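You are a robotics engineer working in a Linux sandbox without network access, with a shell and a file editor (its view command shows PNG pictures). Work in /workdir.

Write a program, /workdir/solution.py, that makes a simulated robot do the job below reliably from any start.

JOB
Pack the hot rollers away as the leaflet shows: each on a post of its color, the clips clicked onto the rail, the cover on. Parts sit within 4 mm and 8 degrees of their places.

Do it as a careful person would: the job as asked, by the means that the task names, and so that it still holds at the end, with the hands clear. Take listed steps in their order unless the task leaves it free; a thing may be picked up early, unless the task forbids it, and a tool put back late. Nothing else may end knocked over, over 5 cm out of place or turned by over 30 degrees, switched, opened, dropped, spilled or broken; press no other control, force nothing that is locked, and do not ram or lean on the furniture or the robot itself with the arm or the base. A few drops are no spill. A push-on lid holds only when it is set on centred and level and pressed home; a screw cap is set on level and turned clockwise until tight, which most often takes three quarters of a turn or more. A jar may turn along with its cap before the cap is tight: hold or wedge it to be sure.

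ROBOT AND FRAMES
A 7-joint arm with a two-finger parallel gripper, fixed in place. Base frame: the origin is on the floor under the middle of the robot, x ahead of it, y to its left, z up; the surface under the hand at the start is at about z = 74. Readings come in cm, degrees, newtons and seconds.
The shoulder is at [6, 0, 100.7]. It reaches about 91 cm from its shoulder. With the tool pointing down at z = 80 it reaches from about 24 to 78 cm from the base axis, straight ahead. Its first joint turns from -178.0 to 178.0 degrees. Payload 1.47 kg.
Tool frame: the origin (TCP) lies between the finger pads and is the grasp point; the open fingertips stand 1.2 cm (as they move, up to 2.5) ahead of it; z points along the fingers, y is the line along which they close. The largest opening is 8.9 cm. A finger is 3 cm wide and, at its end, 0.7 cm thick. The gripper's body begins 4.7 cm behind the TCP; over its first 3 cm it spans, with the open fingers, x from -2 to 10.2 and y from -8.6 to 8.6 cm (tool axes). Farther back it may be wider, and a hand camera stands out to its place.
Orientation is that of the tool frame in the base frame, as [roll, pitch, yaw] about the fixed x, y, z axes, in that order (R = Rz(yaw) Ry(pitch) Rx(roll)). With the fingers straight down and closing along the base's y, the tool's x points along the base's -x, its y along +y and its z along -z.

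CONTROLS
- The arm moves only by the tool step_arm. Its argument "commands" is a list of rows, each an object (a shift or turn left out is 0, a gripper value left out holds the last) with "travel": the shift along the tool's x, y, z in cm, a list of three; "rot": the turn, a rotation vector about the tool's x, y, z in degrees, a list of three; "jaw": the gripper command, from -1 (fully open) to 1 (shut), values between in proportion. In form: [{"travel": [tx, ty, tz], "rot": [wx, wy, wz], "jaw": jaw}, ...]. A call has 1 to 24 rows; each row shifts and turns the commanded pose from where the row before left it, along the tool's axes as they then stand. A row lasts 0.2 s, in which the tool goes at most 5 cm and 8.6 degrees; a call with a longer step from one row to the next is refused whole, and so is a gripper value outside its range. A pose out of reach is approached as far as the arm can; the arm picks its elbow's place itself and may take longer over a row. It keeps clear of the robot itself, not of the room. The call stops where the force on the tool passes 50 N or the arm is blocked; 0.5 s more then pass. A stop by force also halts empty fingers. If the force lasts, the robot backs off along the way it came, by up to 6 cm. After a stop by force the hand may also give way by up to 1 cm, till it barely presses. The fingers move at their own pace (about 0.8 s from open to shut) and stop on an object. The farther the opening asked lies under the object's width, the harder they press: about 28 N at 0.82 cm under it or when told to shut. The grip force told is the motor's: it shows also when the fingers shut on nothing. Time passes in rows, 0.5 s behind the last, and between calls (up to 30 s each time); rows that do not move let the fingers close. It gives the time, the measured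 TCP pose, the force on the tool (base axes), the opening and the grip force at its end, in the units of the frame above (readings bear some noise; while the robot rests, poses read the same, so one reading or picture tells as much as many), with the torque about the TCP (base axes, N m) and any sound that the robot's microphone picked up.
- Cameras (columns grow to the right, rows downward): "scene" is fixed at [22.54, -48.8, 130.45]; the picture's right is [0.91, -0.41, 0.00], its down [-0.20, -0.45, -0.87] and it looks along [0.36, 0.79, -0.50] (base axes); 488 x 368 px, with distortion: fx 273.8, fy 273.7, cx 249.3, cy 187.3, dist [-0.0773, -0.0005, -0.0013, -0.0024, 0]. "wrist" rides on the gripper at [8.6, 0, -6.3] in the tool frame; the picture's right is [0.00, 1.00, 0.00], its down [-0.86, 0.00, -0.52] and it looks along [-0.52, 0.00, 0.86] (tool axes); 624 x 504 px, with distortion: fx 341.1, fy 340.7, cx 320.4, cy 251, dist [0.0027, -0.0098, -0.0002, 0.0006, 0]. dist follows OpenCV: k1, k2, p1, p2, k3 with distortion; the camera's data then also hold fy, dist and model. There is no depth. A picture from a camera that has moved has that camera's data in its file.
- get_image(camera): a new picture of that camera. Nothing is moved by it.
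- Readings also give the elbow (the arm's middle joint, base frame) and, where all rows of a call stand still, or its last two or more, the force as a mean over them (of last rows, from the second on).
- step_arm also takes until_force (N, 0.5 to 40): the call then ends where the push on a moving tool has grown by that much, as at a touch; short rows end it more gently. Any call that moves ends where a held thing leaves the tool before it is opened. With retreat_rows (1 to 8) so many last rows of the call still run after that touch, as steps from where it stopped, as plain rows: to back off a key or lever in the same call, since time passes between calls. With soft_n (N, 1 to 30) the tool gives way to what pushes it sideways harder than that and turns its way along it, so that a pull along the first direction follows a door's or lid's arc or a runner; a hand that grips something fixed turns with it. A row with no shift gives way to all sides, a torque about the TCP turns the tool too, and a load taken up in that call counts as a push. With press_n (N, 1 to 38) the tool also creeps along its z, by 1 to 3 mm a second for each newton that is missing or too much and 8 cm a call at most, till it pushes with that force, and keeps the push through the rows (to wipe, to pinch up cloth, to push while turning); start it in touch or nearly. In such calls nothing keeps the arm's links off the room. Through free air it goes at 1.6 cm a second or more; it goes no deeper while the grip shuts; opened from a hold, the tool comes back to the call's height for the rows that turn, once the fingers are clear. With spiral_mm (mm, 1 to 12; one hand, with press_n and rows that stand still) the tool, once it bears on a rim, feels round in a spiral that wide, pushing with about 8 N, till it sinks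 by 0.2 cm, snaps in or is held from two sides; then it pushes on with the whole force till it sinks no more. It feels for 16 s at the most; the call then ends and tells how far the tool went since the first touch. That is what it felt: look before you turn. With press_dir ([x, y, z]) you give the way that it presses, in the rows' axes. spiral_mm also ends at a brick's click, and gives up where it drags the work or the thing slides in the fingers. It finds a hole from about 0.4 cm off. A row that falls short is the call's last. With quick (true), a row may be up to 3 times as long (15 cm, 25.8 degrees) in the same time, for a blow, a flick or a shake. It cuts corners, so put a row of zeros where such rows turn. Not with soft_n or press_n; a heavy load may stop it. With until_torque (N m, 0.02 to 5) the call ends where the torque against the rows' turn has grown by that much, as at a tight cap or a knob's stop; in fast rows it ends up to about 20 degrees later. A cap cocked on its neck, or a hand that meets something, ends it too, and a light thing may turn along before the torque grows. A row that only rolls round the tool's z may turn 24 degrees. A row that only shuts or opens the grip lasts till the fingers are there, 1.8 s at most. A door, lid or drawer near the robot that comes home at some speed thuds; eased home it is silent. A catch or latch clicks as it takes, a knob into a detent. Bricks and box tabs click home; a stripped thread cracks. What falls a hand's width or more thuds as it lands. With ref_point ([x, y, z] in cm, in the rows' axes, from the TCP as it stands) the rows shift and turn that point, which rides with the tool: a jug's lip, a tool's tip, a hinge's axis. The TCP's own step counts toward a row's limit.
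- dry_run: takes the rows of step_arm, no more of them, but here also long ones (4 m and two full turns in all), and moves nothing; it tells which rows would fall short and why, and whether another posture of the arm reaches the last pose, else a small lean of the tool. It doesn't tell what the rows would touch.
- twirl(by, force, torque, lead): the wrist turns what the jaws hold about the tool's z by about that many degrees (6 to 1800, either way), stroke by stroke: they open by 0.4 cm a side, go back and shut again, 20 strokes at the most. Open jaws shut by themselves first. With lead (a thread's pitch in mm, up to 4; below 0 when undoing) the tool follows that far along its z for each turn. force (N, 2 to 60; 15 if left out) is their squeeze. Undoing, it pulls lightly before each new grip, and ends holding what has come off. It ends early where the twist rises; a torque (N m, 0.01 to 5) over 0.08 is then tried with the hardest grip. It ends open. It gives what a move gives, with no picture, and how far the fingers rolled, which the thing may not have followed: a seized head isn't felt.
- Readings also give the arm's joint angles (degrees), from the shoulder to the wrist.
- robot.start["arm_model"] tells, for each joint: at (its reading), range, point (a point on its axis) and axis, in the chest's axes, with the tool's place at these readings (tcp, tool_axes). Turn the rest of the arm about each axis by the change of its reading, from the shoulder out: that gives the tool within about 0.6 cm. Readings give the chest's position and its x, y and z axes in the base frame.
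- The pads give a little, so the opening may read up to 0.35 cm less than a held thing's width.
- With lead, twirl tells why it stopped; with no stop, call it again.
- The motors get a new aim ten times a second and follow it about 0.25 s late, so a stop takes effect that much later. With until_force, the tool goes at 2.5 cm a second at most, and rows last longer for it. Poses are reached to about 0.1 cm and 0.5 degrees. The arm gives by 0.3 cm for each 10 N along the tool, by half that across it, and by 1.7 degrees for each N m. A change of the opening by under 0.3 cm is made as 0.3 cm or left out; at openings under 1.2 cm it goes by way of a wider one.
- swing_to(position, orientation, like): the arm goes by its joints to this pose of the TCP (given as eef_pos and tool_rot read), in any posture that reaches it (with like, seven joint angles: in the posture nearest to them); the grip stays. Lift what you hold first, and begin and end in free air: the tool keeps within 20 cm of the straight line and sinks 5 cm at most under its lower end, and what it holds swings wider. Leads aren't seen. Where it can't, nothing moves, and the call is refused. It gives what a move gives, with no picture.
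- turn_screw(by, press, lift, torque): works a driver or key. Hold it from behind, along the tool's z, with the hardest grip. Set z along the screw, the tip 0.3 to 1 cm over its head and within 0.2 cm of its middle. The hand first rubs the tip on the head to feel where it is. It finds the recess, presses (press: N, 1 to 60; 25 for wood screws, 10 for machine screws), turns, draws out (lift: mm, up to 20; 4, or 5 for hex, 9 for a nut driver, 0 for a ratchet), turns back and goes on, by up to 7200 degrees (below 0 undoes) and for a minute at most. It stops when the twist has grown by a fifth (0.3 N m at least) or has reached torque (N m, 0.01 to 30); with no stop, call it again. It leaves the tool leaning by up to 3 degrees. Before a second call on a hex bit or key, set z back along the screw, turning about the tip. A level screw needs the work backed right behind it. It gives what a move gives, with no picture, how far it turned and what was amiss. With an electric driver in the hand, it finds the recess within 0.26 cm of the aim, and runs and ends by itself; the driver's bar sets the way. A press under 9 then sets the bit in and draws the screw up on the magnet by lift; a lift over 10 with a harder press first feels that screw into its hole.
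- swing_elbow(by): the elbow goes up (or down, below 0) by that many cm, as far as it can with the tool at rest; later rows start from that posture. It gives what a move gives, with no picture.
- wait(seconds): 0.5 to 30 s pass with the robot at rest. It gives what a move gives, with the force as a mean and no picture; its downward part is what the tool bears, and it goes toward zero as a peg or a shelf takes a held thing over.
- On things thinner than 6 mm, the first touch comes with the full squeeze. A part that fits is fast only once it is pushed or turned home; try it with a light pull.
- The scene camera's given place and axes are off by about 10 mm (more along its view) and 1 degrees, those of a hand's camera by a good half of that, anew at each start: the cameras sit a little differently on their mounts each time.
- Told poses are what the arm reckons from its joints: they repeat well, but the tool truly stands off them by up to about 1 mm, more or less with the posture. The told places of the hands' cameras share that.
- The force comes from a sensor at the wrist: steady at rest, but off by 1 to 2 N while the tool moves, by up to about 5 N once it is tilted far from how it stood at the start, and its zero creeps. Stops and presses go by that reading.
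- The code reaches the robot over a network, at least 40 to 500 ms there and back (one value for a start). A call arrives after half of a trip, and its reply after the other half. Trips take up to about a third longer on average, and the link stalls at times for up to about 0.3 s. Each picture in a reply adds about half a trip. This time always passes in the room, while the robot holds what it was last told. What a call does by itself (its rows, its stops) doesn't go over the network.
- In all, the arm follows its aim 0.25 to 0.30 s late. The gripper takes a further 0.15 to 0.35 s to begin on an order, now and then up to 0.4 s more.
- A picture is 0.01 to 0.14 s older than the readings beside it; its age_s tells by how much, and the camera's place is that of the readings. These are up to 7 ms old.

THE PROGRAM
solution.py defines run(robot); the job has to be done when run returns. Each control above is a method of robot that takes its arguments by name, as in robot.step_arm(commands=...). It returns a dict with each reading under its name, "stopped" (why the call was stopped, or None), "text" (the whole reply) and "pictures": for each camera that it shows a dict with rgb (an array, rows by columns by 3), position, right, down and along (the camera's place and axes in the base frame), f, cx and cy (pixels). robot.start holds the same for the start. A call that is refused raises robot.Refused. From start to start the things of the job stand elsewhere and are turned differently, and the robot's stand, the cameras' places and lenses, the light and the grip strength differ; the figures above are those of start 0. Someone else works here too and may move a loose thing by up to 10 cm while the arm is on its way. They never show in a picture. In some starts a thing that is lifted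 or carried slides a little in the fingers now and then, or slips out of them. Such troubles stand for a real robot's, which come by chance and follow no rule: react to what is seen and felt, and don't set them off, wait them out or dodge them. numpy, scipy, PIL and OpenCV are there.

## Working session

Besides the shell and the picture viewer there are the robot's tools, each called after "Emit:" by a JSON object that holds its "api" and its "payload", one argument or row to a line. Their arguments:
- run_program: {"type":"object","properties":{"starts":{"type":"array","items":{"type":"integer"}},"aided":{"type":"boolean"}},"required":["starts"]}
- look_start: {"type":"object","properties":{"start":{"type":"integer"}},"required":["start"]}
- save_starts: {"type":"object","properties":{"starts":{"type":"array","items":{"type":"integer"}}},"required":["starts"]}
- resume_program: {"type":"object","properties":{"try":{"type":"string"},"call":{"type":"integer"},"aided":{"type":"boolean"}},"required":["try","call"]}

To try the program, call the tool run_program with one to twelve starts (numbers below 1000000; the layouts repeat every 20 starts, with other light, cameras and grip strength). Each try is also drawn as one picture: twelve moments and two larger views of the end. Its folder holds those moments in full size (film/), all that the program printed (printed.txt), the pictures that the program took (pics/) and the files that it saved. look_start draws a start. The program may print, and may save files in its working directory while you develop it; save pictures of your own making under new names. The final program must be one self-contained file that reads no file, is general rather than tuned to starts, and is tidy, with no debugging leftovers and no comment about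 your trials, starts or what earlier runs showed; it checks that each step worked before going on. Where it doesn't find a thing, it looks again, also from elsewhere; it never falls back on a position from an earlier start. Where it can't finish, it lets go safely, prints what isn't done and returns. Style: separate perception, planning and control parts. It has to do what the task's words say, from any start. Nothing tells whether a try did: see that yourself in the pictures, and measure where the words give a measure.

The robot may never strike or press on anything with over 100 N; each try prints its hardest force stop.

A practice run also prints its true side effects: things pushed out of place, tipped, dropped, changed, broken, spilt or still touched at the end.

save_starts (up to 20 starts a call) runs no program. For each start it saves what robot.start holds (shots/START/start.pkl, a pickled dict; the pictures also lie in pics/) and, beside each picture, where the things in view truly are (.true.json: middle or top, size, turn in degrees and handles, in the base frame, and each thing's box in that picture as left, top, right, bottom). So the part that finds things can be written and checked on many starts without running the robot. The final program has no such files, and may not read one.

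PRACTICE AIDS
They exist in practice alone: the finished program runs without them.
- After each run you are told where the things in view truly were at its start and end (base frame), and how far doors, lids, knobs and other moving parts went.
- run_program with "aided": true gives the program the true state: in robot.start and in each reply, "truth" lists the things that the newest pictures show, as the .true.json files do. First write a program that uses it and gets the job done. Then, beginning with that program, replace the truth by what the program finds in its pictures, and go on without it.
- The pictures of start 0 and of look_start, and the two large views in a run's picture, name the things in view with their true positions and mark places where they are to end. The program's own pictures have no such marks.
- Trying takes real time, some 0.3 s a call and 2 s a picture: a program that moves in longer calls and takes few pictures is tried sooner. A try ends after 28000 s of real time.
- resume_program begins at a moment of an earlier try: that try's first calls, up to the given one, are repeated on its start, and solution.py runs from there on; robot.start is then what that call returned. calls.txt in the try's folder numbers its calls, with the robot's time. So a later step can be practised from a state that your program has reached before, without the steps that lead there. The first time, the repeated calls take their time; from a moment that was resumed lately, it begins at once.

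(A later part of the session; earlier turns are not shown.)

Emit:
{"api": "run_program", "payload": {
  "starts": [0,1,3,8,12,13,14,19,4,5,6,7],
  "aided": true
}}

```text
start 0: the program ran to its end; ended at 149 s after 71 calls; force stops 0; side effects: none; picture: runs/011_start0/film.png
truly, at the start (base frame, cm): large purple roller middle [68.7, 2.6, 78.0], turned -112.0 degrees; large purple roller middle [44.7, 11.6, 78.0], turned -42.0 degrees; medium teal roller middle [59.8, -6.6, 75.4], turned 0.0 degrees; medium teal roller middle [59.7, 13.5, 78.0], turned 48.0 degrees; small pink roller middle [34.9, 9.9, 78.0], turned 155.0 degrees; small pink roller middle [67.4, 12.3, 78.0], turned -180.0 degrees; small pink roller middle [53.1, 17.8, 78.0], turned -150.0 degrees; clear cover middle [47.2, 67.0, 79.8], turned 42.0 degrees; claw clip middle [33.4, 33.3, 75.6], turned 180.0 degrees; claw clip middle [37.5, 30.1, 75.8], turned 20.0 degrees; claw clip middle [49.1, -4.3, 75.4], turned -112.0 degrees; claw clip middle [49.0, 1.0, 75.8], turned -19.0 degrees; claw clip middle [61.7, 4.9, 75.8], turned -108.0 degrees; claw clip middle [32.7, 15.1, 75.3], turned 180.0 degrees; claw clip middle [38.2, 22.9, 75.8], turned 149.0 degrees
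truly, at the end (base frame, cm): large purple roller middle [68.7, 2.6, 78.0], turned -112.0 degrees; large purple roller middle [44.7, 11.6, 78.0], turned -42.0 degrees; medium teal roller middle [59.8, -6.6, 75.4], turned 0.0 degrees; medium teal roller middle [59.7, 13.5, 78.0], turned 48.0 degrees; small pink roller middle [34.9, 9.9, 78.0], turned 155.0 degrees; small pink roller middle [67.4, 12.3, 78.0], turned -180.0 degrees; small pink roller middle [53.1, 17.8, 78.0], turned -150.0 degrees; clear cover middle [53.8, 35.9, 83.4], turned -90.0 degrees; claw clip middle [33.3, 33.3, 75.6], turned 180.0 degrees; claw clip middle [37.5, 30.1, 75.8], turned 18.0 degrees; claw clip middle [49.1, -4.3, 75.4], turned -113.0 degrees; claw clip middle [49.0, 1.0, 75.8], turned -20.0 degrees; claw clip middle [61.7, 4.9, 75.8], turned -107.0 degrees; claw clip middle [32.7, 15.1, 75.3], turned 180.0 degrees; claw clip middle [38.2, 22.9, 75.8], turned 149.0 degrees; roller heater middle [54.0, 36.0, 79.1], turned -90.0 degrees
The rollers and clips are packed and the cover is on.

start 1: the program ran to its end; ended at 152 s after 68 calls; force stops 0; side effects: none; picture: runs/011_start1/film.png
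truly, at the start (base frame, cm): large purple roller middle [72.8, 3.8, 78.0], turned -121.0 degrees; large purple roller middle [43.9, 12.3, 78.0], turned 85.0 degrees; medium teal roller middle [61.0, 14.9, 78.0], turned -179.0 degrees; medium teal roller middle [65.7, -4.7, 78.0], turned 33.0 degrees; small pink roller middle [40.6, 6.0, 78.0], turned -86.0 degrees; small pink roller middle [59.4, 0.8, 78.0], turned 109.0 degrees; small pink roller middle [55.1, 12.6, 78.0], turned -110.0 degrees; clear cover middle [57.4, 63.8, 79.8], turned 74.0 degrees; claw clip middle [43.7, 28.2, 75.8], turned -157.0 degrees; claw clip middle [46.3, 47.5, 75.8], turned -169.0 degrees; claw clip middle [51.2, -6.1, 75.8], turned -177.0 degrees; claw clip middle [37.8, 30.2, 75.4], turned -138.0 degrees; claw clip middle [43.3, 18.9, 75.8], turned -144.0 degrees; claw clip middle [42.2, -4.6, 75.8], turned 2.0 degrees; claw clip middle [56.0, -7.9, 75.8], turned -81.0 degrees; roller heater middle [59.0, 31.0, 79.1], turned -90.0 degrees
truly, at the end (base frame, cm): large purple roller middle [72.8, 3.8, 78.0], turned -121.0 degrees; large purple roller middle [43.9, 12.3, 78.0], turned 85.0 degrees; medium teal roller middle [61.0, 14.9, 78.0], turned -179.0 degrees; medium teal roller middle [65.7, -4.7, 78.0], turned 33.0 degrees; small pink roller middle [40.6, 6.0, 78.0], turned -86.0 degrees; small pink roller middle [59.4, 0.8, 78.0], turned 109.0 degrees; small pink roller middle [55.1, 12.6, 78.0], turned -110.0 degrees; clear cover middle [58.8, 30.9, 83.4], turned 89.0 degrees; claw clip middle [43.7, 28.2, 75.8], turned -156.0 degrees; claw clip middle [46.3, 47.5, 75.8], turned -167.0 degrees; claw clip middle [51.2, -6.1, 75.8], turned -176.0 degrees; claw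 clip middle [37.8, 30.2, 75.4], turned -138.0 degrees; claw clip middle [43.3, 18.9, 75.8], turned -143.0 degrees; claw clip middle [42.2, -4.6, 75.8], turned 0.0 degrees; claw clip middle [56.0, -7.9, 75.8], turned -81.0 degrees; roller heater middle [58.9, 30.9, 79.1], turned -91.0 degrees
The rollers and clips are packed and the cover is on.

start 3: the program ran to its end; ended at 236 s after 105 calls; force stops 0; side effects: none; picture: runs/011_start3/film.png
truly, at the start (base frame, cm): large purple roller middle [39.0, 42.6, 78.0], turned 160.0 degrees; large purple roller middle [44.0, 8.0, 78.0], turned 64.0 degrees; medium teal roller middle [63.3, 3.5, 75.4], turned 7.0 degrees; medium teal roller middle [64.1, 17.4, 78.0], turned 79.0 degrees; small pink roller middle [49.3, 7.4, 78.0], turned -12.0 degrees; small pink roller middle [70.6, 21.1, 78.0], turned -10.0 degrees; small pink roller middle [66.8, 9.1, 78.0], turned 32.0 degrees; clear cover middle [42.0, 70.6, 79.8], turned -92.0 degrees; claw clip middle [36.7, 49.8, 75.8], turned 150.0 degrees; claw clip middle [36.1, 31.4, 75.8], turned 166.0 degrees; claw clip middle [54.9, 11.7, 75.8], turned -74.0 degrees; claw clip middle [44.7, 31.4, 75.8], turned 34.0 degrees; claw clip middle [57.0, 23.8, 75.8], turned -153.0 degrees; claw clip middle [34.9, 11.8, 75.8], turned 121.0 degrees; claw clip middle [37.6, 36.1, 75.8], turned -92.0 degrees
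truly, at the end (base frame, cm): large purple roller middle [39.0, 42.6, 78.0], turned 160.0 degrees; large purple roller middle [44.0, 8.0, 78.0], turned 64.0 degrees; medium teal roller middle [63.3, 3.5, 75.4], turned 7.0 degrees; medium teal roller middle [64.1, 17.4, 78.0], turned 79.0 degrees; small pink roller middle [49.3, 7.4, 78.0], turned -12.0 degrees; small pink roller middle [70.6, 21.1, 78.0], turned -10.0 degrees; small pink roller middle [66.8, 9.1, 78.0], turned 32.0 degrees; clear cover middle [54.0, 46.0, 83.4], turned -89.0 degrees; claw clip middle [36.7, 49.8, 75.8], turned 151.0 degrees; claw clip middle [36.1, 31.4, 75.8], turned 167.0 degrees; claw clip middle [54.9, 11.7, 75.8], turned -73.0 degrees; claw clip middle [44.7, 31.4, 75.8], turned 32.0 degrees; claw clip middle [57.0, 23.8, 75.8], turned -151.0 degrees; claw clip middle [34.9, 11.8, 75.8], turned 121.0 degrees; claw clip middle [37.6, 36.1, 75.8], turned -91.0 degrees; roller heater middle [53.9, 45.9, 79.1], turned -89.0 degrees
The rollers and clips are packed and the cover is on.

start 8: the program ran to its end; ended at 238 s after 129 calls; force stops 0; side effects: none; picture: runs/011_start8/film.png
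truly, at the start (base frame, cm): large purple roller middle [52.6, 9.5, 78.0], turned -153.0 degrees; large purple roller middle [52.8, 22.8, 78.0], turned 90.0 degrees; medium teal roller middle [57.7, 22.6, 78.0], turned -107.0 degrees; medium teal roller middle [40.8, 34.7, 78.0], turned 60.0 degrees; small pink roller middle [50.8, 16.9, 78.0], turned -132.0 degrees; small pink roller middle [46.0, 6.6, 78.0], turned 170.0 degrees; small pink roller middle [68.0, 18.8, 78.0], turned 65.0 degrees; clear cover middle [51.4, 68.1, 79.8], turned -62.0 degrees; claw clip middle [42.3, 6.1, 75.8], turned 176.0 degrees; claw clip middle [57.1, 27.1, 75.8], turned 104.0 degrees; claw clip middle [40.1, 17.6, 75.8], turned -131.0 degrees; claw clip middle [37.5, 12.4, 75.2], turned -176.0 degrees; claw clip middle [64.0, 4.8, 75.8], turned 67.0 degrees; claw clip middle [69.0, 0.9, 75.3], turned -90.0 degrees; claw clip middle [40.7, 40.7, 75.8], turned 97.0 degrees; roller heater middle [59.0, 41.0, 79.1], turned -90.0 degrees
truly, at the end (base frame, cm): large purple roller middle [52.8, 22.8, 78.0], turned 90.0 degrees; medium teal roller middle [57.7, 22.6, 78.0], turned -107.0 degrees; medium teal roller middle [40.8, 34.7, 78.0], turned 60.0 degrees; small pink roller middle [68.0, 18.8, 78.0], turned 65.0 degrees; clear cover middle [59.1, 41.2, 83.4], turned -89.0 degrees; claw clip middle [57.1, 27.1, 75.8], turned 103.0 degrees; claw clip middle [37.5, 12.4, 75.2], turned -176.0 degrees; claw clip middle [64.0, 4.8, 75.8], turned 66.0 degrees; claw clip middle [69.0, 0.9, 75.3], turned -90.0 degrees; claw clip middle [40.7, 40.7, 75.8], turned 96.0 degrees; roller heater middle [59.0, 41.1, 79.1], turned -90.0 degrees; beige work board middle [65.0, 41.0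, 74.4], turned -90.0 degrees; leaflet middle [80.4, 41.0, 88.2], turned -90.0 degrees
The rollers and clips are packed and the cover is on.

start 12: the program ran to its end; ended at 170 s after 87 calls; force stops 0; side effects: none; picture: runs/011_start12/film.png
truly, at the start (base frame, cm): large purple roller middle [48.8, 26.5, 78.0], turned -171.0 degrees; large purple roller middle [61.7, 8.8, 78.0], turned -110.0 degrees; medium teal roller middle [34.2, 38.8, 78.0], turned 179.0 degrees; medium teal roller middle [68.2, 14.8, 78.0], turned 111.0 degrees; small pink roller middle [54.9, 10.4, 78.0], turned 107.0 degrees; small pink roller middle [45.9, 12.3, 78.0], turned 155.0 degrees; small pink roller middle [47.3, 5.6, 77.1], turned -2.0 degrees; clear cover middle [50.0, 74.0, 79.8], turned -33.0 degrees; claw clip middle [35.3, 26.8, 75.8], turned 174.0 degrees; claw clip middle [39.2, 11.1, 75.8], turned -10.0 degrees; claw clip middle [48.9, 20.5, 75.8], turned 166.0 degrees; claw clip middle [31.8, 21.5, 74.9], turned 164.0 degrees; claw clip middle [35.3, 33.1, 75.8], turned 1.0 degrees; claw clip middle [32.9, 11.8, 75.3], turned 176.0 degrees; claw clip middle [52.7, 16.3, 75.8], turned -37.0 degrees; roller heater middle [54.0, 46.0, 79.1], turned -90.0 degrees
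truly, at the end (base frame, cm): large purple roller middle [48.8, 26.5, 78.0], turned -171.0 degrees; large purple roller middle [61.7, 8.8, 78.0], turned -110.0 degrees; medium teal roller middle [34.2, 38.8, 78.0], turned 179.0 degrees; medium teal roller middle [68.2, 14.8, 78.0], turned 111.0 degrees; small pink roller middle [54.9, 10.4, 78.0], turned 107.0 degrees; small pink roller middle [45.9, 12.3, 78.0], turned 155.0 degrees; small pink roller middle [47.3, 5.6, 77.1], turned -2.0 degrees; clear cover middle [54.1, 46.0, 83.4], turned -90.0 degrees; claw clip middle [35.3, 26.8, 75.8], turned 175.0 degrees; claw clip middle [39.2, 11.1, 75.8], turned -12.0 degrees; claw clip middle [48.9, 20.5, 75.8], turned 168.0 degrees; claw clip middle [31.8, 21.5, 74.9], turned 164.0 degrees; claw clip middle [35.3, 33.1, 75.8], turned -1.0 degrees; claw clip middle [32.8, 11.8, 75.3], turned 173.0 degrees; claw clip middle [52.7, 16.3, 75.8], turned -38.0 degrees; roller heater middle [54.0, 46.0, 79.1], turned -90.0 degrees
The rollers and clips are packed and the cover is on.

start 13: the program ran to its end; ended at 59 s after 38 calls; force stops 0; side effects: none; picture: runs/011_start13/film.png
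truly, at the start (base frame, cm): large purple roller middle [71.2, 10.6, 78.0], turned 171.0 degrees; large purple roller middle [50.5, 23.8, 78.0], turned 68.0 degrees; medium teal roller middle [48.3, 7.0, 78.0], turned -104.0 degrees; medium teal roller middle [54.0, 2.4, 78.0], turned -56.0 degrees; small pink roller middle [70.1, 4.2, 78.0], turned -43.0 degrees; small pink roller middle [43.8, 41.1, 78.0], turned 50.0 degrees; small pink roller middle [59.9, 8.6, 78.0], turned -123.0 degrees; clear cover middle [55.1, 71.2, 79.8], turned -93.0 degrees; claw clip middle [41.5, 45.5, 75.8], turned 153.0 degrees; claw clip middle [40.1, 35.0, 75.8], turned -137.0 degrees; claw clip middle [37.3, 21.4, 75.2], turned 180.0 degrees; claw clip middle [71.8, 15.8, 75.8], turned 109.0 degrees; claw clip middle [41.5, 13.5, 75.8], turned 116.0 degrees; claw clip middle [43.2, 2.4, 75.8], turned -83.0 degrees; claw clip middle [68.0, 26.6, 75.8], turned -109.0 degrees
truly, at the end (base frame, cm): large purple roller middle [71.2, 10.6, 78.0], turned 171.0 degrees; large purple roller middle [50.5, 23.8, 78.0], turned 68.0 degrees; medium teal roller middle [48.3, 7.0, 78.0], turned -104.0 degrees; medium teal roller middle [54.0, 2.4, 78.0], turned -56.0 degrees; small pink roller middle [70.1, 4.2, 78.0], turned -43.0 degrees; small pink roller middle [43.8, 41.1, 78.0], turned 50.0 degrees; small pink roller middle [59.9, 8.6, 78.0], turned -123.0 degrees; clear cover middle [55.1, 71.2, 79.8], turned -93.0 degrees; claw clip middle [41.5, 45.5, 75.8], turned 153.0 degrees; claw clip middle [40.1, 35.0, 75.8], turned -137.0 degrees; claw clip middle [37.3, 21.4, 75.2], turned 180.0 degrees; claw clip middle [71.8, 15.8, 75.8], turned 109.0 degrees; claw clip middle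 [41.5, 13.5, 75.8], turned 116.0 degrees; claw clip middle [43.2, 2.4, 75.8], turned -83.0 degrees; claw clip middle [68.0, 26.6, 75.8], turned -109.0 degrees
Stopped: the heater was not found. Not packed: 2 x purple roller, 2 x teal roller, 3 x pink roller, 7 x clip, 1 x cover.

start 14: the program ran to its end; ended at 66 s after 37 calls; force stops 0; side effects: none; picture: runs/011_start14/film.png
truly, at the start (base frame, cm): large purple roller middle [65.3, 9.9, 78.0], turned -179.0 degrees; large purple roller middle [59.3, 11.4, 78.0], turned 46.0 degrees; medium teal roller middle [42.5, 29.3, 78.0], turned -41.0 degrees; medium teal roller middle [38.7, 43.4, 78.0], turned -179.0 degrees; small pink roller middle [54.4, 20.9, 78.0], turned 12.0 degrees; small pink roller middle [45.9, 9.2, 78.0], turned -147.0 degrees; small pink roller middle [35.6, 20.3, 78.0], turned 34.0 degrees; clear cover middle [45.4, 77.3, 79.8], turned -49.0 degrees; claw clip middle [41.4, 48.2, 75.8], turned 17.0 degrees; claw clip middle [36.7, 9.8, 75.8], turned -20.0 degrees; claw clip middle [41.4, 54.5, 75.8], turned -162.0 degrees; claw clip middle [52.2, 31.7, 75.8], turned 120.0 degrees; claw clip middle [70.6, 14.0, 75.8], turned -78.0 degrees; claw clip middle [66.0, 17.9, 75.8], turned -63.0 degrees; claw clip middle [39.3, 14.5, 75.8], turned -24.0 degrees; roller heater middle [54.0, 46.0, 79.1], turned -90.0 degrees
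truly, at the end (base frame, cm): large purple roller middle [65.3, 9.9, 78.0], turned -179.0 degrees; large purple roller middle [59.3, 11.4, 78.0], turned 46.0 degrees; medium teal roller middle [42.5, 29.3, 78.0], turned -41.0 degrees; medium teal roller middle [38.7, 43.4, 78.0], turned -179.0 degrees; small pink roller middle [54.4, 20.9, 78.0], turned 12.0 degrees; small pink roller middle [45.9, 9.2, 78.0], turned -147.0 degrees; small pink roller middle [35.6, 20.3, 78.0], turned 34.0 degrees; clear cover middle [45.4, 77.3, 79.8], turned -49.0 degrees; claw clip middle [41.4, 48.2, 75.8], turned 17.0 degrees; claw clip middle [36.7, 9.8, 75.8], turned -20.0 degrees; claw clip middle [41.4, 54.5, 75.8], turned -162.0 degrees; claw clip middle [52.2, 31.7, 75.8], turned 120.0 degrees; claw clip middle [70.6, 14.0, 75.8], turned -78.0 degrees; claw clip middle [66.0, 17.9, 75.8], turned -63.0 degrees; claw clip middle [39.3, 14.5, 75.8], turned -24.0 degrees
Stopped: the heater was not found. Not packed: 2 x purple roller, 2 x teal roller, 3 x pink roller, 7 x clip, 1 x cover.

start 19: the program ran to its end; ended at 354 s after 169 calls; force stops 0; side effects: none; picture: runs/011_start19/film.png
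truly, at the start (base frame, cm): large purple roller middle [42.9, 20.0, 78.0], turned -157.0 degrees; large purple roller middle [60.3, 15.5, 78.0], turned 156.0 degrees; medium teal roller middle [75.5, 15.0, 78.0], turned -70.0 degrees; medium teal roller middle [52.8, 5.7, 78.0], turned -80.0 degrees; small pink roller middle [51.7, 23.3, 78.0], turned -72.0 degrees; small pink roller middle [58.5, 3.9, 78.0], turned -84.0 degrees; small pink roller middle [47.7, 0.7, 77.1], turned 82.0 degrees; clear cover middle [48.0, 66.6, 79.8], turned -179.0 degrees; claw clip middle [43.6, 52.0, 75.8], turned 127.0 degrees; claw clip middle [46.2, 6.7, 75.8], turned -166.0 degrees; claw clip middle [41.9, 0.6, 75.3], turned -90.0 degrees; claw clip middle [43.2, 34.2, 75.8], turned -91.0 degrees; claw clip middle [67.4, 2.2, 75.8], turned -96.0 degrees; claw clip middle [60.2, 23.5, 75.8], turned 107.0 degrees; claw clip middle [73.8, 7.9, 75.8], turned -172.0 degrees; red mailer left inner wall middle [63.3, -37.3, 74.1], turned to 0.0 degrees (shut 90.0, open 0.0)
truly, at the end (base frame, cm): large purple roller middle [42.9, 20.0, 78.0], turned -157.0 degrees; large purple roller middle [60.3, 15.5, 78.0], turned 156.0 degrees; medium teal roller middle [75.5, 15.0, 78.0], turned -70.0 degrees; medium teal roller middle [52.8, 5.7, 78.0], turned -80.0 degrees; small pink roller middle [51.7, 23.3, 78.0], turned -72.0 degrees; small pink roller middle [58.5, 3.9, 78.0], turned -84.0 degrees; small pink roller middle [47.7, 0.7, 77.1], turned 82.0 degrees; clear cover middle [59.0, 41.0, 83.7], turned -90.0 degrees; claw clip middle [43.6, 52.0, 75.8], turned 127.0 degrees; claw clip middle [46.2, 6.7, 75.8], turned -164.0 degrees; claw clip middle [41.9, 0.5, 75.3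], turned -90.0 degrees; claw clip middle [43.2, 34.2, 75.8], turned -89.0 degrees; claw clip middle [67.4, 2.2, 75.8], turned -96.0 degrees; claw clip middle [60.2, 23.5, 75.8], turned 106.0 degrees; claw clip middle [73.8, 7.9, 75.8], turned -171.0 degrees; roller heater middle [58.8, 41.0, 79.1], turned -91.0 degrees
truly, parts that move: red mailer left inner wall turns from 90 (shut) to 0 (open) degrees: 0 at the start, 0 to 0 on the way, 0 at the end
The rollers and clips are packed and the cover is on.

start 4: the program ran to its end; ended at 158 s after 76 calls; force stops 0; side effects: none; picture: runs/011_start4/film.png
truly, at the start (base frame, cm): large purple roller middle [63.7, 47.4, 75.8], turned 94.0 degrees; large purple roller middle [51.1, 44.8, 78.0], turned 175.0 degrees; medium teal roller middle [46.9, 65.9, 78.0], turned 78.0 degrees; medium teal roller middle [35.4, 53.7, 78.0], turned -165.0 degrees; small pink roller middle [50.5, 59.8, 78.0], turned 52.0 degrees; small pink roller middle [42.0, 39.4, 78.0], turned 104.0 degrees; small pink roller middle [33.2, 34.6, 78.0], turned -22.0 degrees; clear cover middle [-11.7, 40.1, 79.8], turned 104.0 degrees; claw clip middle [45.6, 56.8, 75.8], turned 160.0 degrees; claw clip middle [44.4, 33.5, 75.8], turned -3.0 degrees; claw clip middle [20.3, 29.9, 75.8], turned -77.0 degrees; claw clip middle [59.4, 54.8, 75.3], turned -8.0 degrees; claw clip middle [48.0, 37.8, 75.8], turned 21.0 degrees; claw clip middle [41.4, 58.0, 75.8], turned -69.0 degrees; claw clip middle [47.4, 27.8, 75.3], turned -89.0 degrees; roller heater middle [19.0, 49.0, 79.1], turned 0.0 degrees
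truly, at the end (base frame, cm): large purple roller middle [63.7, 47.4, 75.8], turned 94.0 degrees; large purple roller middle [51.1, 44.8, 78.0], turned 175.0 degrees; medium teal roller middle [46.9, 65.9, 78.0], turned 78.0 degrees; medium teal roller middle [35.4, 53.7, 78.0], turned -165.0 degrees; small pink roller middle [50.5, 59.8, 78.0], turned 52.0 degrees; small pink roller middle [42.0, 39.4, 78.0], turned 104.0 degrees; small pink roller middle [33.2, 34.6, 78.0], turned -22.0 degrees; clear cover middle [18.9, 49.1, 83.4], turned 0.0 degrees; claw clip middle [45.6, 56.8, 75.8], turned 158.0 degrees; claw clip middle [44.4, 33.5, 75.8], turned -2.0 degrees; claw clip middle [20.3, 29.9, 75.8], turned -75.0 degrees; claw clip middle [59.4, 54.8, 75.3], turned 0.0 degrees; claw clip middle [48.0, 37.8, 75.8], turned 22.0 degrees; claw clip middle [41.4, 58.0, 75.8], turned -67.0 degrees; claw clip middle [47.4, 27.8, 75.3], turned -89.0 degrees; roller heater middle [19.0, 49.0, 79.1], turned 0.0 degrees
The rollers and clips are packed and the cover is on.

start 5: the program did not end by itself; ended at 66 s after 44 calls; force stops 0; side effects: none; picture: runs/011_start5/film.png
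truly, at the start (base frame, cm): large purple roller middle [54.4, 54.5, 78.0], turned -152.0 degrees; large purple roller middle [37.1, 51.5, 78.0], turned -163.0 degrees; medium teal roller middle [42.0, 29.8, 78.0], turned -36.0 degrees; medium teal roller middle [13.9, 29.6, 78.0], turned 146.0 degrees; small pink roller middle [55.0, 43.5, 78.0], turned -150.0 degrees; small pink roller middle [35.7, 44.5, 78.0], turned -82.0 degrees; small pink roller middle [49.5, 41.1, 78.0], turned -122.0 degrees; clear cover middle [-11.2, 44.2, 79.8], turned -10.0 degrees; claw clip middle [24.0, 32.7, 75.8], turned 137.0 degrees; claw clip middle [46.9, 52.0, 75.8], turned -61.0 degrees; claw clip middle [42.7, 40.8, 75.8], turned -34.0 degrees; claw clip middle [29.1, 30.3, 75.8], turned 52.0 degrees; claw clip middle [33.1, 30.9, 75.8], turned 84.0 degrees; claw clip middle [49.7, 35.8, 75.8], turned -176.0 degrees; claw clip middle [52.7, 61.8, 75.8], turned -38.0 degrees; roller heater middle [19.0, 49.0, 79.1], turned 0.0 degrees
truly, at the end (base frame, cm): large purple roller middle [54.4, 54.5, 78.0], turned -152.0 degrees; large purple roller middle [37.1, 51.5, 78.0], turned -163.0 degrees; medium teal roller middle [42.0, 29.8, 78.0], turned -36.0 degrees; medium teal roller middle [13.9, 29.6, 78.0], turned 146.0 degrees; small pink roller middle [55.0, 43.5, 78.0], turned -150.0 degrees; small pink roller middle [35.7, 44.5, 78.0], turned -82.0 degrees; small pink roller middle [49.5, 41.1, 78.0], turned -122.0 degrees; clear cover middle [-11.2, 44.2, 79.8], turned -10.0 degrees; claw clip middle [24.0, 32.7, 75.8], turned 137.0 degrees; claw clip middle [46.9, 52.0, 75.8], turned -61.0 degrees; claw clip middle [42.7, 40.8, 75.8], turned -34.0 degrees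; claw clip middle [29.1, 30.3, 75.8], turned 52.0 degrees; claw clip middle [33.1, 30.9, 75.8], turned 84.0 degrees; claw clip middle [49.7, 35.8, 75.8], turned -176.0 degrees; claw clip middle [52.7, 61.8, 75.8], turned -38.0 degrees; roller heater middle [19.0, 49.0, 79.1], turned 0.0 degrees

start 6: the program ran to its end; ended at 375 s after 188 calls; force stops 0; side effects: none; picture: runs/011_start6/film.png
truly, at the start (base frame, cm): large purple roller middle [56.4, 63.8, 78.0], turned -94.0 degrees; large purple roller middle [41.8, 40.4, 78.0], turned 30.0 degrees; medium teal roller middle [42.2, 46.7, 78.0], turned 61.0 degrees; medium teal roller middle [29.8, 29.1, 78.0], turned -65.0 degrees; small pink roller middle [61.3, 59.5, 78.0], turned 108.0 degrees; small pink roller middle [24.0, 30.0, 78.0], turned 2.0 degrees; small pink roller middle [49.1, 57.4, 78.0], turned 28.0 degrees; clear cover middle [-6.2, 47.6, 79.8], turned 11.0 degrees; claw clip middle [9.1, 33.8, 75.8], turned -37.0 degrees; claw clip middle [61.2, 45.4, 75.8], turned -17.0 degrees; claw clip middle [15.6, 33.4, 75.8], turned -39.0 degrees; claw clip middle [38.5, 55.2, 75.8], turned 122.0 degrees; claw clip middle [37.7, 26.9, 75.1], turned -89.0 degrees; claw clip middle [56.3, 34.0, 75.8], turned -35.0 degrees; claw clip middle [62.2, 39.8, 75.8], turned -27.0 degrees; roller heater middle [24.0, 49.0, 79.1], turned 0.0 degrees
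truly, at the end (base frame, cm): large purple roller middle [56.4, 63.8, 78.0], turned -94.0 degrees; large purple roller middle [41.8, 40.4, 78.0], turned 30.0 degrees; medium teal roller middle [42.2, 46.7, 78.0], turned 61.0 degrees; medium teal roller middle [29.8, 29.1, 78.0], turned -65.0 degrees; small pink roller middle [61.3, 59.5, 78.0], turned 108.0 degrees; small pink roller middle [24.0, 30.0, 78.0], turned 2.0 degrees; small pink roller middle [49.1, 57.4, 78.0], turned 28.0 degrees; clear cover middle [24.4, 48.8, 83.4], turned 0.0 degrees; claw clip middle [9.1, 33.8, 75.8], turned -36.0 degrees; claw clip middle [61.2, 45.4, 75.8], turned -17.0 degrees; claw clip middle [15.6, 33.4, 75.8], turned -38.0 degrees; claw clip middle [38.5, 55.2, 75.8], turned 120.0 degrees; claw clip middle [37.7, 26.9, 75.1], turned -89.0 degrees; claw clip middle [56.3, 34.0, 75.8], turned -34.0 degrees; claw clip middle [62.2, 39.8, 75.8], turned -24.0 degrees; roller heater middle [24.4, 48.8, 79.1], turned 1.0 degrees
cover: the cover has slipped out; looking again
cover: a swing was cut short; looking again
The rollers and clips are packed and the cover is on.

start 7: the program ran to its end; ended at 125 s after 68 calls; force stops 0; side effects: none; picture: runs/011_start7/film.png
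truly, at the start (base frame, cm): large purple roller middle [50.4, 29.2, 78.0], turned -62.0 degrees; large purple roller middle [41.2, 24.6, 78.0], turned 50.0 degrees; medium teal roller middle [51.9, 9.2, 78.0], turned -69.0 degrees; medium teal roller middle [38.4, 10.0, 78.0], turned 6.0 degrees; small pink roller middle [65.8, 17.3, 77.1], turned 72.0 degrees; small pink roller middle [63.6, 21.4, 78.0], turned 155.0 degrees; small pink roller middle [67.9, 26.7, 78.0], turned 162.0 degrees; clear cover middle [7.6, 56.6, 79.8], turned 62.0 degrees; claw clip middle [32.9, 16.9, 75.8], turned 91.0 degrees; claw clip middle [54.5, 15.5, 75.8], turned -33.0 degrees; claw clip middle [44.8, 21.4, 75.8], turned -24.0 degrees; claw clip middle [26.4, 24.5, 75.8], turned -90.0 degrees; claw clip middle [65.3, 34.5, 75.8], turned -35.0 degrees; claw clip middle [18.8, 36.1, 75.8], turned -64.0 degrees; claw clip middle [46.6, 26.4, 75.8], turned 35.0 degrees
truly, at the end (base frame, cm): large purple roller middle [50.4, 29.2, 78.0], turned -62.0 degrees; large purple roller middle [41.2, 24.6, 78.0], turned 50.0 degrees; medium teal roller middle [51.9, 9.2, 78.0], turned -69.0 degrees; medium teal roller middle [38.4, 10.0, 78.0], turned 6.0 degrees; small pink roller middle [65.8, 17.3, 77.1], turned 72.0 degrees; small pink roller middle [63.6, 21.4, 78.0], turned 155.0 degrees; small pink roller middle [67.9, 26.7, 78.0], turned 162.0 degrees; clear cover middle [34.0, 42.6, 83.4], turned -45.0 degrees; claw clip middle [32.9, 16.9, 75.8], turned 88.0 degrees; claw clip middle [54.5, 15.5, 75.8], turned -32.0 degrees; claw clip middle [44.8, 21.4, 75.8], turned -23.0 degrees; claw clip middle [26.4, 24.5, 75.8], turned -88.0 degrees; claw clip middle [65.3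, 34.5, 75.8], turned -34.0 degrees; claw clip middle [18.8, 36.1, 75.8], turned -62.0 degrees; claw clip middle [46.6, 26.4, 75.8], turned 34.0 degrees; roller heater middle [33.9, 42.4, 79.1], turned -45.0 degrees
The rollers and clips are packed and the cover is on.
```

```bash
cd /workdir; tail -8 runs/011_start5/printed.txt | cut -c1-200; for s in 13 14; do echo == $s; grep -v "locate\|  new " runs/011_start$s/log.txt | cut -c1-200 | head -20; done; grep -h REFUSED runs/011_*/log.txt | cut -c1-260
```

```text
== 13
[3 3s]   heater p1 0.92 n189 [57.64 39.85 74.89] -89.77
[15 24s] r001 calibrate None 0.9s
[38 59s] LET GO <run_path>.Unfinished: the heater was not found
[38 59s] end: pictures 12 real 41s cpu 4s
== 14
[3 3s]   heater p1 0.87 n197 [52.64 45.65 74.89] -90.24
[15 27s] r001 calibrate None 0.8s
[37 65s] LET GO <run_path>.Unfinished: the heater was not found
[37 65s] end: pictures 12 real 43s cpu 4s
[115 237s] REFUSED swing_to it found no way there; nothing moved (array([ 56.,  50., 103.]), array([ 44.,  35.,   2.,  63.,   2.,  65., -10.]), 'from', array([ 50.17,  61.74, 102.93]), array([  58.,   44.,    3.,   53.,  -24.,   61., -132.]))
[116 237s] REFUSED swing_to it found no way there; nothing moved (array([ 57.,  50., 108.]), array([43., 39.,  2., 49.,  1., 74., -6.]), 'from', array([ 50.17,  61.74, 102.93]), array([  58.,   44.,    3.,   53.,  -24.,   61., -132.]))
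[119 240s] REFUSED swing_to it found no way there; nothing moved (array([ 48.,  46., 109.]), array([ 43.,  15.,   3.,  84.,   5.,  65., -16.]), 'from', array([ 38.57,  45.43, 122.93]), array([  56.,    2.,    6.,   82.,  -22.,   74., -135.]))
[40 67s] REFUSED swing_to it found no way there; nothing moved (array([-13.,  42.,  98.]), array([114.,   5.,   0., 107.,  -1.,  77.,  -6.]), 'from', array([-15.06,  51.02, 100.76]), array([106.,  13.,   7.,  95.,  -1.,  70.,  -7.]))
[41 67s] REFUSED swing_to it found no way there; nothing moved (array([-13.,  42., 108.]), array([114.,   5.,   0.,  92.,  -1.,  93.,  -6.]), 'from', array([-15.06,  51.02, 100.76]), array([106.,  13.,   7.,  95.,  -1.,  70.,  -7.]))
[43 86s] REFUSED swing_to it found no way there; nothing moved (array([-13.,  42.,  98.]), array([114.,   5.,   0., 107.,  -1.,  77.,  -6.]), 'from', array([ -8.44,  32.81, 107.97]), array([110., -16.,   4., 113.,   0.,  92.,  -6.]))
[49 95s] REFUSED swing_to it found no way there; nothing moved (array([-14.,  40.,  98.]), array([120.,  -1.,   0., 115.,  -9.,  71., -57.]), 'from', array([-11.23,  41.18,  97.41]), array([100.,   0.,  12., 114.,   3.,  72.,  32.]))
[50 95s] REFUSED swing_to it found no way there; nothing moved (array([-14.,  40., 108.]), array([120.,  -2.,   0., 100.,  -8.,  87., -59.]), 'from', array([-11.23,  41.18,  97.41]), array([100.,   0.,  12., 114.,   3.,  72.,  32.]))
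[51 95s] REFUSED swing_to it found no way there; nothing moved (array([ -9.,  31., 108.]), array([122., -21.,   0., 119.,  -8.,  87., -58.]), 'from', array([-11.23,  41.18,  97.41]), array([100.,   0.,  12., 114.,   3.,  72.,  32.]))
[36 56s] REFUSED swing_to it found no way there; nothing moved (array([-18.,  49., 101.]), array([115.,  11.,   0.,  96.,   3.,  71., -66.]), 'from', array([24.22, 42.95, 99.6 ]), array([ 62.,  10.,   3.,  98.,   4.,  86., -49.]))
[38 59s] REFUSED swing_to it found no way there; nothing moved (array([-18.,  49., 101.]), array([115.,  11.,   0.,  96.,   3.,  71., -66.]), 'from', array([-17.39,  48.82, 111.16]), array([111.,  13.,   4.,  78.,   2.,  88., -65.]))
[40 61s] REFUSED swing_to it found no way there; nothing moved (array([-18.,  49., 101.]), array([115.,  11.,   0.,  96.,   3.,  71., -66.]), 'from', array([-17.5 ,  48.79, 111.16]), array([111.,  13.,   4.,  78.,   2.,  88., -65.]))
[75 134s] REFUSED swing_to it found no way there; nothing moved (array([-13.,  56.,  99.]), array([110.,  32.,   0.,  69.,  -2.,  88., -10.]), 'from', array([-3.11, 55.15, 98.56]), array([96., 30.,  1., 72.,  5., 92., 90.]))
[77 137s] REFUSED swing_to it found no way there; nothing moved (array([-13.,  56.,  99.]), array([110.,  32.,   0.,  69.,  -2.,  88., -10.]), 'from', array([-13.04,  55.56, 108.8 ]), array([108.,  41.,   4.,  37.,  -4., 111., -10.]))
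[79 138s] REFUSED swing_to it found no way there; nothing moved (array([-13.,  56.,  99.]), array([110.,  32.,   0.,  69.,  -2.,  88., -10.]), 'from', array([-13.  ,  55.57, 108.79]), array([108.,  41.,   4.,  37.,  -4., 111., -10.]))
[80 138s] REFUSED swing_to it found no way there; nothing moved (array([-15.,  55.,  99.]), array([116.,  33.,   0.,  67., -11.,  90.,  20.]), 'from', array([-13.  ,  55.57, 108.79]), array([108.,  41.,   4.,  37.,  -4., 111., -10.]))
[81 138s] REFUSED swing_to it found no way there; nothing moved (array([-15.,  55., 109.]), array([116.,  43.,   0.,  35., -12., 112.,  16.]), 'from', array([-13.  ,  55.57, 108.79]), array([108.,  41.,   4.,  37.,  -4., 111., -10.]))
[82 138s] REFUSED swing_to it found no way there; nothing moved (array([-14.,  51., 109.]), array([116.,  26.,   0.,  62., -11., 102.,  18.]), 'from', array([-13.  ,  55.57, 108.79]), array([108.,  41.,   4.,  37.,  -4., 111., -10.]))
```

```bash
cd /workdir; for s in 6 19; do echo == $s; grep -v "locate\|  new " runs/011_start$s/log.txt | awk '/inspect/{f=1} f' | cut -c1-330 | head -52; done
```

```text
== 6
[45 87s] inspect True cover [-6.11 47.63 79.89] tilt0 err[0.09 0.03 0.09] T0
[45 87s] r004 transfer 0.2s ('aim', 0, 'w', 1.5, 'lean', 0, 'tilt', 0, 'open', 3.5, array([104.,   6.,   0., 116.,  -0.,  57., -86.]))
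[45 87s] r005 pick [-6.12 47.61 85.09]
[47 92s]     step_arm  [-6.16 47.57 92.61] F [ 0.2 -0.1  0.2] w 3.51   
[49 97s]     step_arm 6 [-6.13 47.58 85.03] F [ 0.2 -0.1  0.1] w 3.51   
[50 98s]     step_arm  [-6.13 47.57 85.04] F [ 0.2 -0.8  0.4] w 1.59   
[51 100s]     step_arm  [-6.11 47.65 92.62] F [ 0.3  0.4 -0.1] w 0.0 stopped in row 6:  
[51 100s] LET GO <run_path>.Mishap: the cover has slipped out
[52 102s]     step_arm  [-6.1  47.62 92.62] F [ 0.1  0.1 -0.2] w 8.87   
[58 111s]   heater p24 0.99 n603 [24.04 49.03 74.94] 0.1
[75 134s] REFUSED swing_to it found no way there; nothing moved (array([-13.,  56.,  99.]), array([110.,  32.,   0.,  69.,  -2.,  88., -10.]), 'from', array([-3.11, 55.15, 98.56]), array([96., 30.,  1., 72.,  5., 92., 90.]))
[77 137s] REFUSED swing_to it found no way there; nothing moved (array([-13.,  56.,  99.]), array([110.,  32.,   0.,  69.,  -2.,  88., -10.]), 'from', array([-13.04,  55.56, 108.8 ]), array([108.,  41.,   4.,  37.,  -4., 111., -10.]))
[79 138s] REFUSED swing_to it found no way there; nothing moved (array([-13.,  56.,  99.]), array([110.,  32.,   0.,  69.,  -2.,  88., -10.]), 'from', array([-13.  ,  55.57, 108.79]), array([108.,  41.,   4.,  37.,  -4., 111., -10.]))
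[80 138s] REFUSED swing_to it found no way there; nothing moved (array([-15.,  55.,  99.]), array([116.,  33.,   0.,  67., -11.,  90.,  20.]), 'from', array([-13.  ,  55.57, 108.79]), array([108.,  41.,   4.,  37.,  -4., 111., -10.]))
[81 138s] REFUSED swing_to it found no way there; nothing moved (array([-15.,  55., 109.]), array([116.,  43.,   0.,  35., -12., 112.,  16.]), 'from', array([-13.  ,  55.57, 108.79]), array([108.,  41.,   4.,  37.,  -4., 111., -10.]))
[82 138s] REFUSED swing_to it found no way there; nothing moved (array([-14.,  51., 109.]), array([116.,  26.,   0.,  62., -11., 102.,  18.]), 'from', array([-13.  ,  55.57, 108.79]), array([108.,  41.,   4.,  37.,  -4., 111., -10.]))
[84 141s] r006 scan 15.2s loose [2, 2, 3, 7, 1] gone []
[90 165s] r007 scan 0.7s loose [2, 2, 3, 7, 1] gone []
[90 165s] inspect True cover [-6.   47.62 79.89] tilt0 err[0.   0.02 0.09] T0
[90 165s] r008 transfer 0.1s ('aim', 0, 'w', 1.5, 'lean', 0, 'tilt', 0, 'open', 3.5, array([104.,   6.,   0., 116.,  -0.,  57.,  93.]))
[90 165s] r009 pick [-6.01 47.61 85.09]
[92 170s]     step_arm  [-6.02 47.6  92.58] F [-0.1  0.   0.2] w 3.45   
[94 174s]     step_arm 6 [-6.02 47.6  85.05] F [0.2 0.1 0.4] w 3.45   
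[95 176s]     step_arm  [-6.02 47.61 85.07] F [-0.2  0.5  0.3] w 1.59   
[97 179s]     swing_to  [ 8.38 50.95 96.83] F [-6.7 -1.  -0.1] w 0.0 the held thing le  
[97 179s]     posture off [ 70.   9.   0. 100.  -0.  71.  70.] [ 86.   8.   1. 107.  -1.  65.  81.]
[97 179s] LET GO <run_path>.Mishap: a swing was cut short
[99 184s]     step_arm  [-6.36 41.4  92.52] F [0.1 0.1 0.1] w 8.84   
[106 196s]   heater p39 0.99 n600 [24.06 49.04 74.95] 0.07
[124 224s] r010 scan 15.0s loose [2, 2, 3, 7, 1] gone []
[130 248s] r011 scan 1.4s loose [2, 2, 3, 7, 1] gone []
[130 248s] inspect True cover [ 0.45 50.08 79.88] tilt0 err[ 0.05 -0.02  0.08] T0
[130 248s] r012 transfer 0.1s ('aim', 0, 'w', 1.5, 'lean', 0, 'tilt', 0, 'open', 3.5, array([ 96.,   9.,   0., 113.,  -0.,  58.,  88.]))
[130 248s] r013 pick [ 0.44 50.07 85.08]
[132 254s]     step_arm  [ 0.48 50.08 92.61] F [-0.2  0.2  0.2] w 3.48   
[134 258s]     step_arm 6 [ 0.47 50.06 85.02] F [ 0.1 -0.1  0.2] w 3.48   
[135 260s]     step_arm  [ 0.47 50.04 85.04] F [ 0.1 -1.4  1.3] w 1.59   
[139 264s] r014 held p52 0.89 n73 moved [0. 0. 0.] [0. 0. 0.] cover [24.2  49.03 91.45] tilt0 err[0.1  0.03 0.15] T0 0.0s
[139 264s]   heater p52 0.96 n179 [24.   49.05 74.95] 0.1
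[139 264s] insert seat 0 shift [-0.11  0.31  0.  ] target [24.03 49.05 88.58] tilt 0
[141 270s]     step_arm 6 [24.05 49.4  89.3 ] F [ 0.2  0.  -2.2] w 1.59   
[142 272s]     step_arm 6 [23.96 49.41 88.94] F [ 0.3 -0.2 -1.1] w 1.59 stopped in row 9:  
[143 290s]     step_arm  [24.32 49.73 88.7 ] F [ 6.8 -1.5  5.4] w 1.59   clock: 289.8
eef_pos: [24.32, 49.73, 88.7]
tool_rot: [-178.6, -0.5, 0.5]
force: [6.8, -1.5, 5.4]
mean force: [1.36, -0.27, 5.7]
wrist_torque: [0.05, -0.09, 0.18]
width: 1.59
grip_force: 26.5
joint angles: [66.7, 15.2, 3.3, 111.8, -1.1, 51.5, 70.0]
elbow: [10.81, 11.81, 127.61]
== 19
[46 87s] inspect True cover [48.   66.46 79.91] tilt0 err[-0.   -0.14  0.11] T0
[46 87s] r004 transfer 0.3s ('aim', 0, 'w', 1.5, 'lean', 40, 'tilt', 40, 'open', 3.5, array([ 68.,  64.,   0.,  36., -40.,  68.,  78.]))
[46 87s] r005 pick [47.03 66.47 85.49]
[48 95s]     step_arm  [47.03 66.51 92.98] F [-0.6 -0.2  0.9] w 3.44   
[50 99s]     step_arm 6 [46.99 66.5  85.53] F [-0.9 -0.1  1.2] w 3.44   
[51 100s]     step_arm  [46.98 66.51 85.54] F [-1.3 -0.7  1.3] w 1.59   
[57 110s] r006 held p22 0.80 n67 moved [ 0.23  0.03 -0.3 ] [ 0.14  7.24 -0.08] cover [58.99 41.5  91.9 ] tilt7 err[-0.01  0.6   0.7 ] T0 0.0s
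[57 110s]   heater p22 0.85 n81 [59.08 40.91 74.97] -89.93
[59 112s] r007 held p23 0.87 n75 moved [0. 0. 0.] [0. 0. 0.] cover [59.09 40.93 91.47] tilt0 err[0.09 0.53 0.47] T7 0.0s
[59 112s]   heater p23 0.96 n99 [59.08 40.91 74.97] -89.91
[59 112s] insert seat 0 shift [-0.16  0.29  0.  ] target [59.04 40.15 88.79] tilt 33
[61 116s]     step_arm 6 [59.38 40.22 92.44] F [-0.6  0.4 -2.6] w 1.59 stopped in row 13  
[62 118s] insert -> False
[64 119s] r008 held p24 0.80 n82 moved [0. 0. 0.] [0. 0. 0.] cover [59.1  40.87 91.48] tilt0 err[0.1  0.37 0.58] T6 0.0s
[64 119s]   heater p24 0.97 n102 [59.06 40.93 74.97] -89.89
[64 119s] insert seat 0 shift [0. 0. 0.] target [59.02 40.17 88.79] tilt 33
[66 124s]     step_arm 6 [59.   40.22 91.92] F [-0.8  0.3 -3.6] w 1.59 stopped in row 15  
[67 125s] insert -> False
[69 126s] r009 held p25 0.84 n82 moved [0. 0. 0.] [0. 0. 0.] cover [59.06 41.   91.39] tilt0 err[0.06 0.3  0.49] T4 0.0s
[69 126s]   heater p25 0.95 n101 [59.06 40.92 74.97] -89.93
[69 126s] insert seat 0 shift [0.25 0.   0.  ] target [59.03 40.16 88.79] tilt 33
[71 131s]     step_arm 6 [59.15 39.75 91.85] F [-0.6 -0.1 -2.6] w 1.59 stopped in row 15  
[72 133s] insert -> False
[74 134s] r010 held p26 0.89 n82 moved [-0.11 -0.06  0.17] [-0.39  1.96 -0.51] cover [59.06 41.04 91.24] tilt2 err[0.06 0.24 0.34] T2 0.0s
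[74 134s]   heater p26 0.91 n102 [59.06 40.94 74.97] -89.97
[74 134s] insert seat 0 shift [0.   0.25 0.  ] target [59.1  40.24 89.01] tilt 33
[76 139s]     step_arm 6 [59.41 40.12 90.77] F [-0.7  0.2 -3.1] w 1.59 stopped in row 19  
[77 141s] insert -> False
[79 142s] r011 held p27 0.86 n82 moved [0. 0. 0.] [0. 0. 0.] cover [59.17 40.92 91.48] tilt0 err[0.07 0.02 0.38] T2 0.0s
[79 142s]   heater p27 0.97 n108 [59.06 40.93 74.97] -89.98
[79 142s] insert seat 0 shift [-0.25  0.    0.  ] target [59.1  40.23 89.01] tilt 31
[81 148s]     step_arm 6 [59.11 40.53 89.73] F [-0.4 -0.3  0.3] w 1.59   
[82 150s]     step_arm 6 [59.01 40.46 89.55] F [-0.2  0.2 -0.9] w 1.59 stopped in row 7:  
[83 158s]     step_arm  [58.73 40.14 89.35] F [-0.4  1.1 -1.6] w 1.59 stopped in row 3: it sank and bears again, or is held from two sides; the commanded pose is now the measured one  clock: 158.1
eef_pos: [58.73, 40.14, 89.35]
tool_rot: [178.6, -31.0, 90.6]
force: [-0.4, 1.1, -1.6]
mean force: [-2.29, -0.79, 4.63]
wrist_torque: [-0.07, -0.03, -0.08]
width: 1.59
grip_force: 25.0
joint angles: [27.4, 31.0, 4.4, 94.0, 35.6, 43.0, -83.3]
elbow: [23.19, 9.4, 123.08]
joints allow a turn about the tool's z of: [270.0, -140.0]
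the tool went since the first touch: [-0.3, -0.3, -0.15]
chest position: [-0.01, -0.01, 100.7]
chest axes: [[1.0, 0.0, 0.0], [0.0, 1.0, 0.0], [0.0, 0.0, 1.0]]
stopped in row 3: it sank and bears again, or is held from two sides; the commanded pose is now the
[84 160s] insert -> False
[86 161s] r012 held p28 0.79 n75 moved [0. 0. 0.] [0. 0. 0.] cover [59.14 40.97 91.46] tilt0 err[ 0.04 -0.03  0.26] T1 0.0s
[86 161s]   heater p28 0.92 n108 [59.06 40.94 74.97] -90.07
[86 161s] insert seat 0 shift [-0.   -0.25  0.  ] target [59.09 40.24 89.01] tilt 31
```

```bash
cd /workdir; cat runs/011_start5/printed.txt | cut -c1-200; grep -v "locate\|  new " runs/011_start5/log.txt | cut -c1-200 | tail -12; tail -5 runs/011_start5/calls.txt; ls runs/011_start5; grep -c REFUSED runs/011_*/log.txt; tail -qn1 runs/011_*/log.txt
```

```text
[3 3s]   heater p1 0.93 n196 [18.45 48.6  74.91] -0.12
[15 22s] r001 calibrate (array([0.01, 0.27, 1.22]), array([-0.26,  0.04, -0.27]), array([18.95, 49.03, 74.85]), np.float64(0.41)) 0.8s
[21 32s]   heater p9 0.99 n594 [18.94 49.02 74.85] 0.39
[36 56s] REFUSED swing_to it found no way there; nothing moved (array([-18.,  49., 101.]), array([115.,  11.,   0.,  96.,   3.,  71., -66.]), 'from', array([24.22, 42.95, 99.6 ]), array([ 62.,  10.,  
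[38 59s] REFUSED swing_to it found no way there; nothing moved (array([-18.,  49., 101.]), array([115.,  11.,   0.,  96.,   3.,  71., -66.]), 'from', array([-17.39,  48.82, 111.16]), array([111.,  13.
[40 61s] REFUSED swing_to it found no way there; nothing moved (array([-18.,  49., 101.]), array([115.,  11.,   0.,  96.,   3.,  71., -66.]), 'from', array([-17.5 ,  48.79, 111.16]), array([111.,  13.
[44 66s] refine [0.04 0.32 1.18] [-0.3  -0.08 -0.03] [18.96 49.03 74.95] 0.13
37 60.8 s swing_to
38 62.4 s swing_to
39 62.6 s get_image
40 65.7 s swing_to
41 65.8 s get_image
calls.txt
d
film
film.png
log.txt
pics
printed.txt
solution.py
runs/011_start0/log.txt:0
runs/011_start1/log.txt:0
runs/011_start12/log.txt:0
runs/011_start13/log.txt:0
runs/011_start14/log.txt:0
runs/011_start19/log.txt:3
runs/011_start3/log.txt:0
runs/011_start4/log.txt:6
runs/011_start5/log.txt:3
runs/011_start6/log.txt:6
runs/011_start7/log.txt:0
runs/011_start8/log.txt:0
[71 148s] end: pictures 26 real 194s cpu 23s
[68 151s] end: pictures 25 real 217s cpu 23s
[87 170s] end: pictures 30 real 195s cpu 28s
[38 59s] end: pictures 12 real 41s cpu 4s
[37 65s] end: pictures 12 real 43s cpu 4s
[169 353s] end: pictures 45 real 446s cpu 41s
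[105 236s] end: pictures 36 real 291s cpu 41s
[76 157s] end: pictures 25 real 196s cpu 26s
[44 66s]         locate ('0.98 n222', 'pink r [54.96 43.42 77.95] tilt0 err[-0.04 -0.08 -0.05] T0') 0.1s
[188 375s] end: pictures 66 real 396s cpu 70s
[68 124s] end: pictures 25 real 166s cpu 24s
[129 238s] end: pictures 41 real 276s cpu 31s
```

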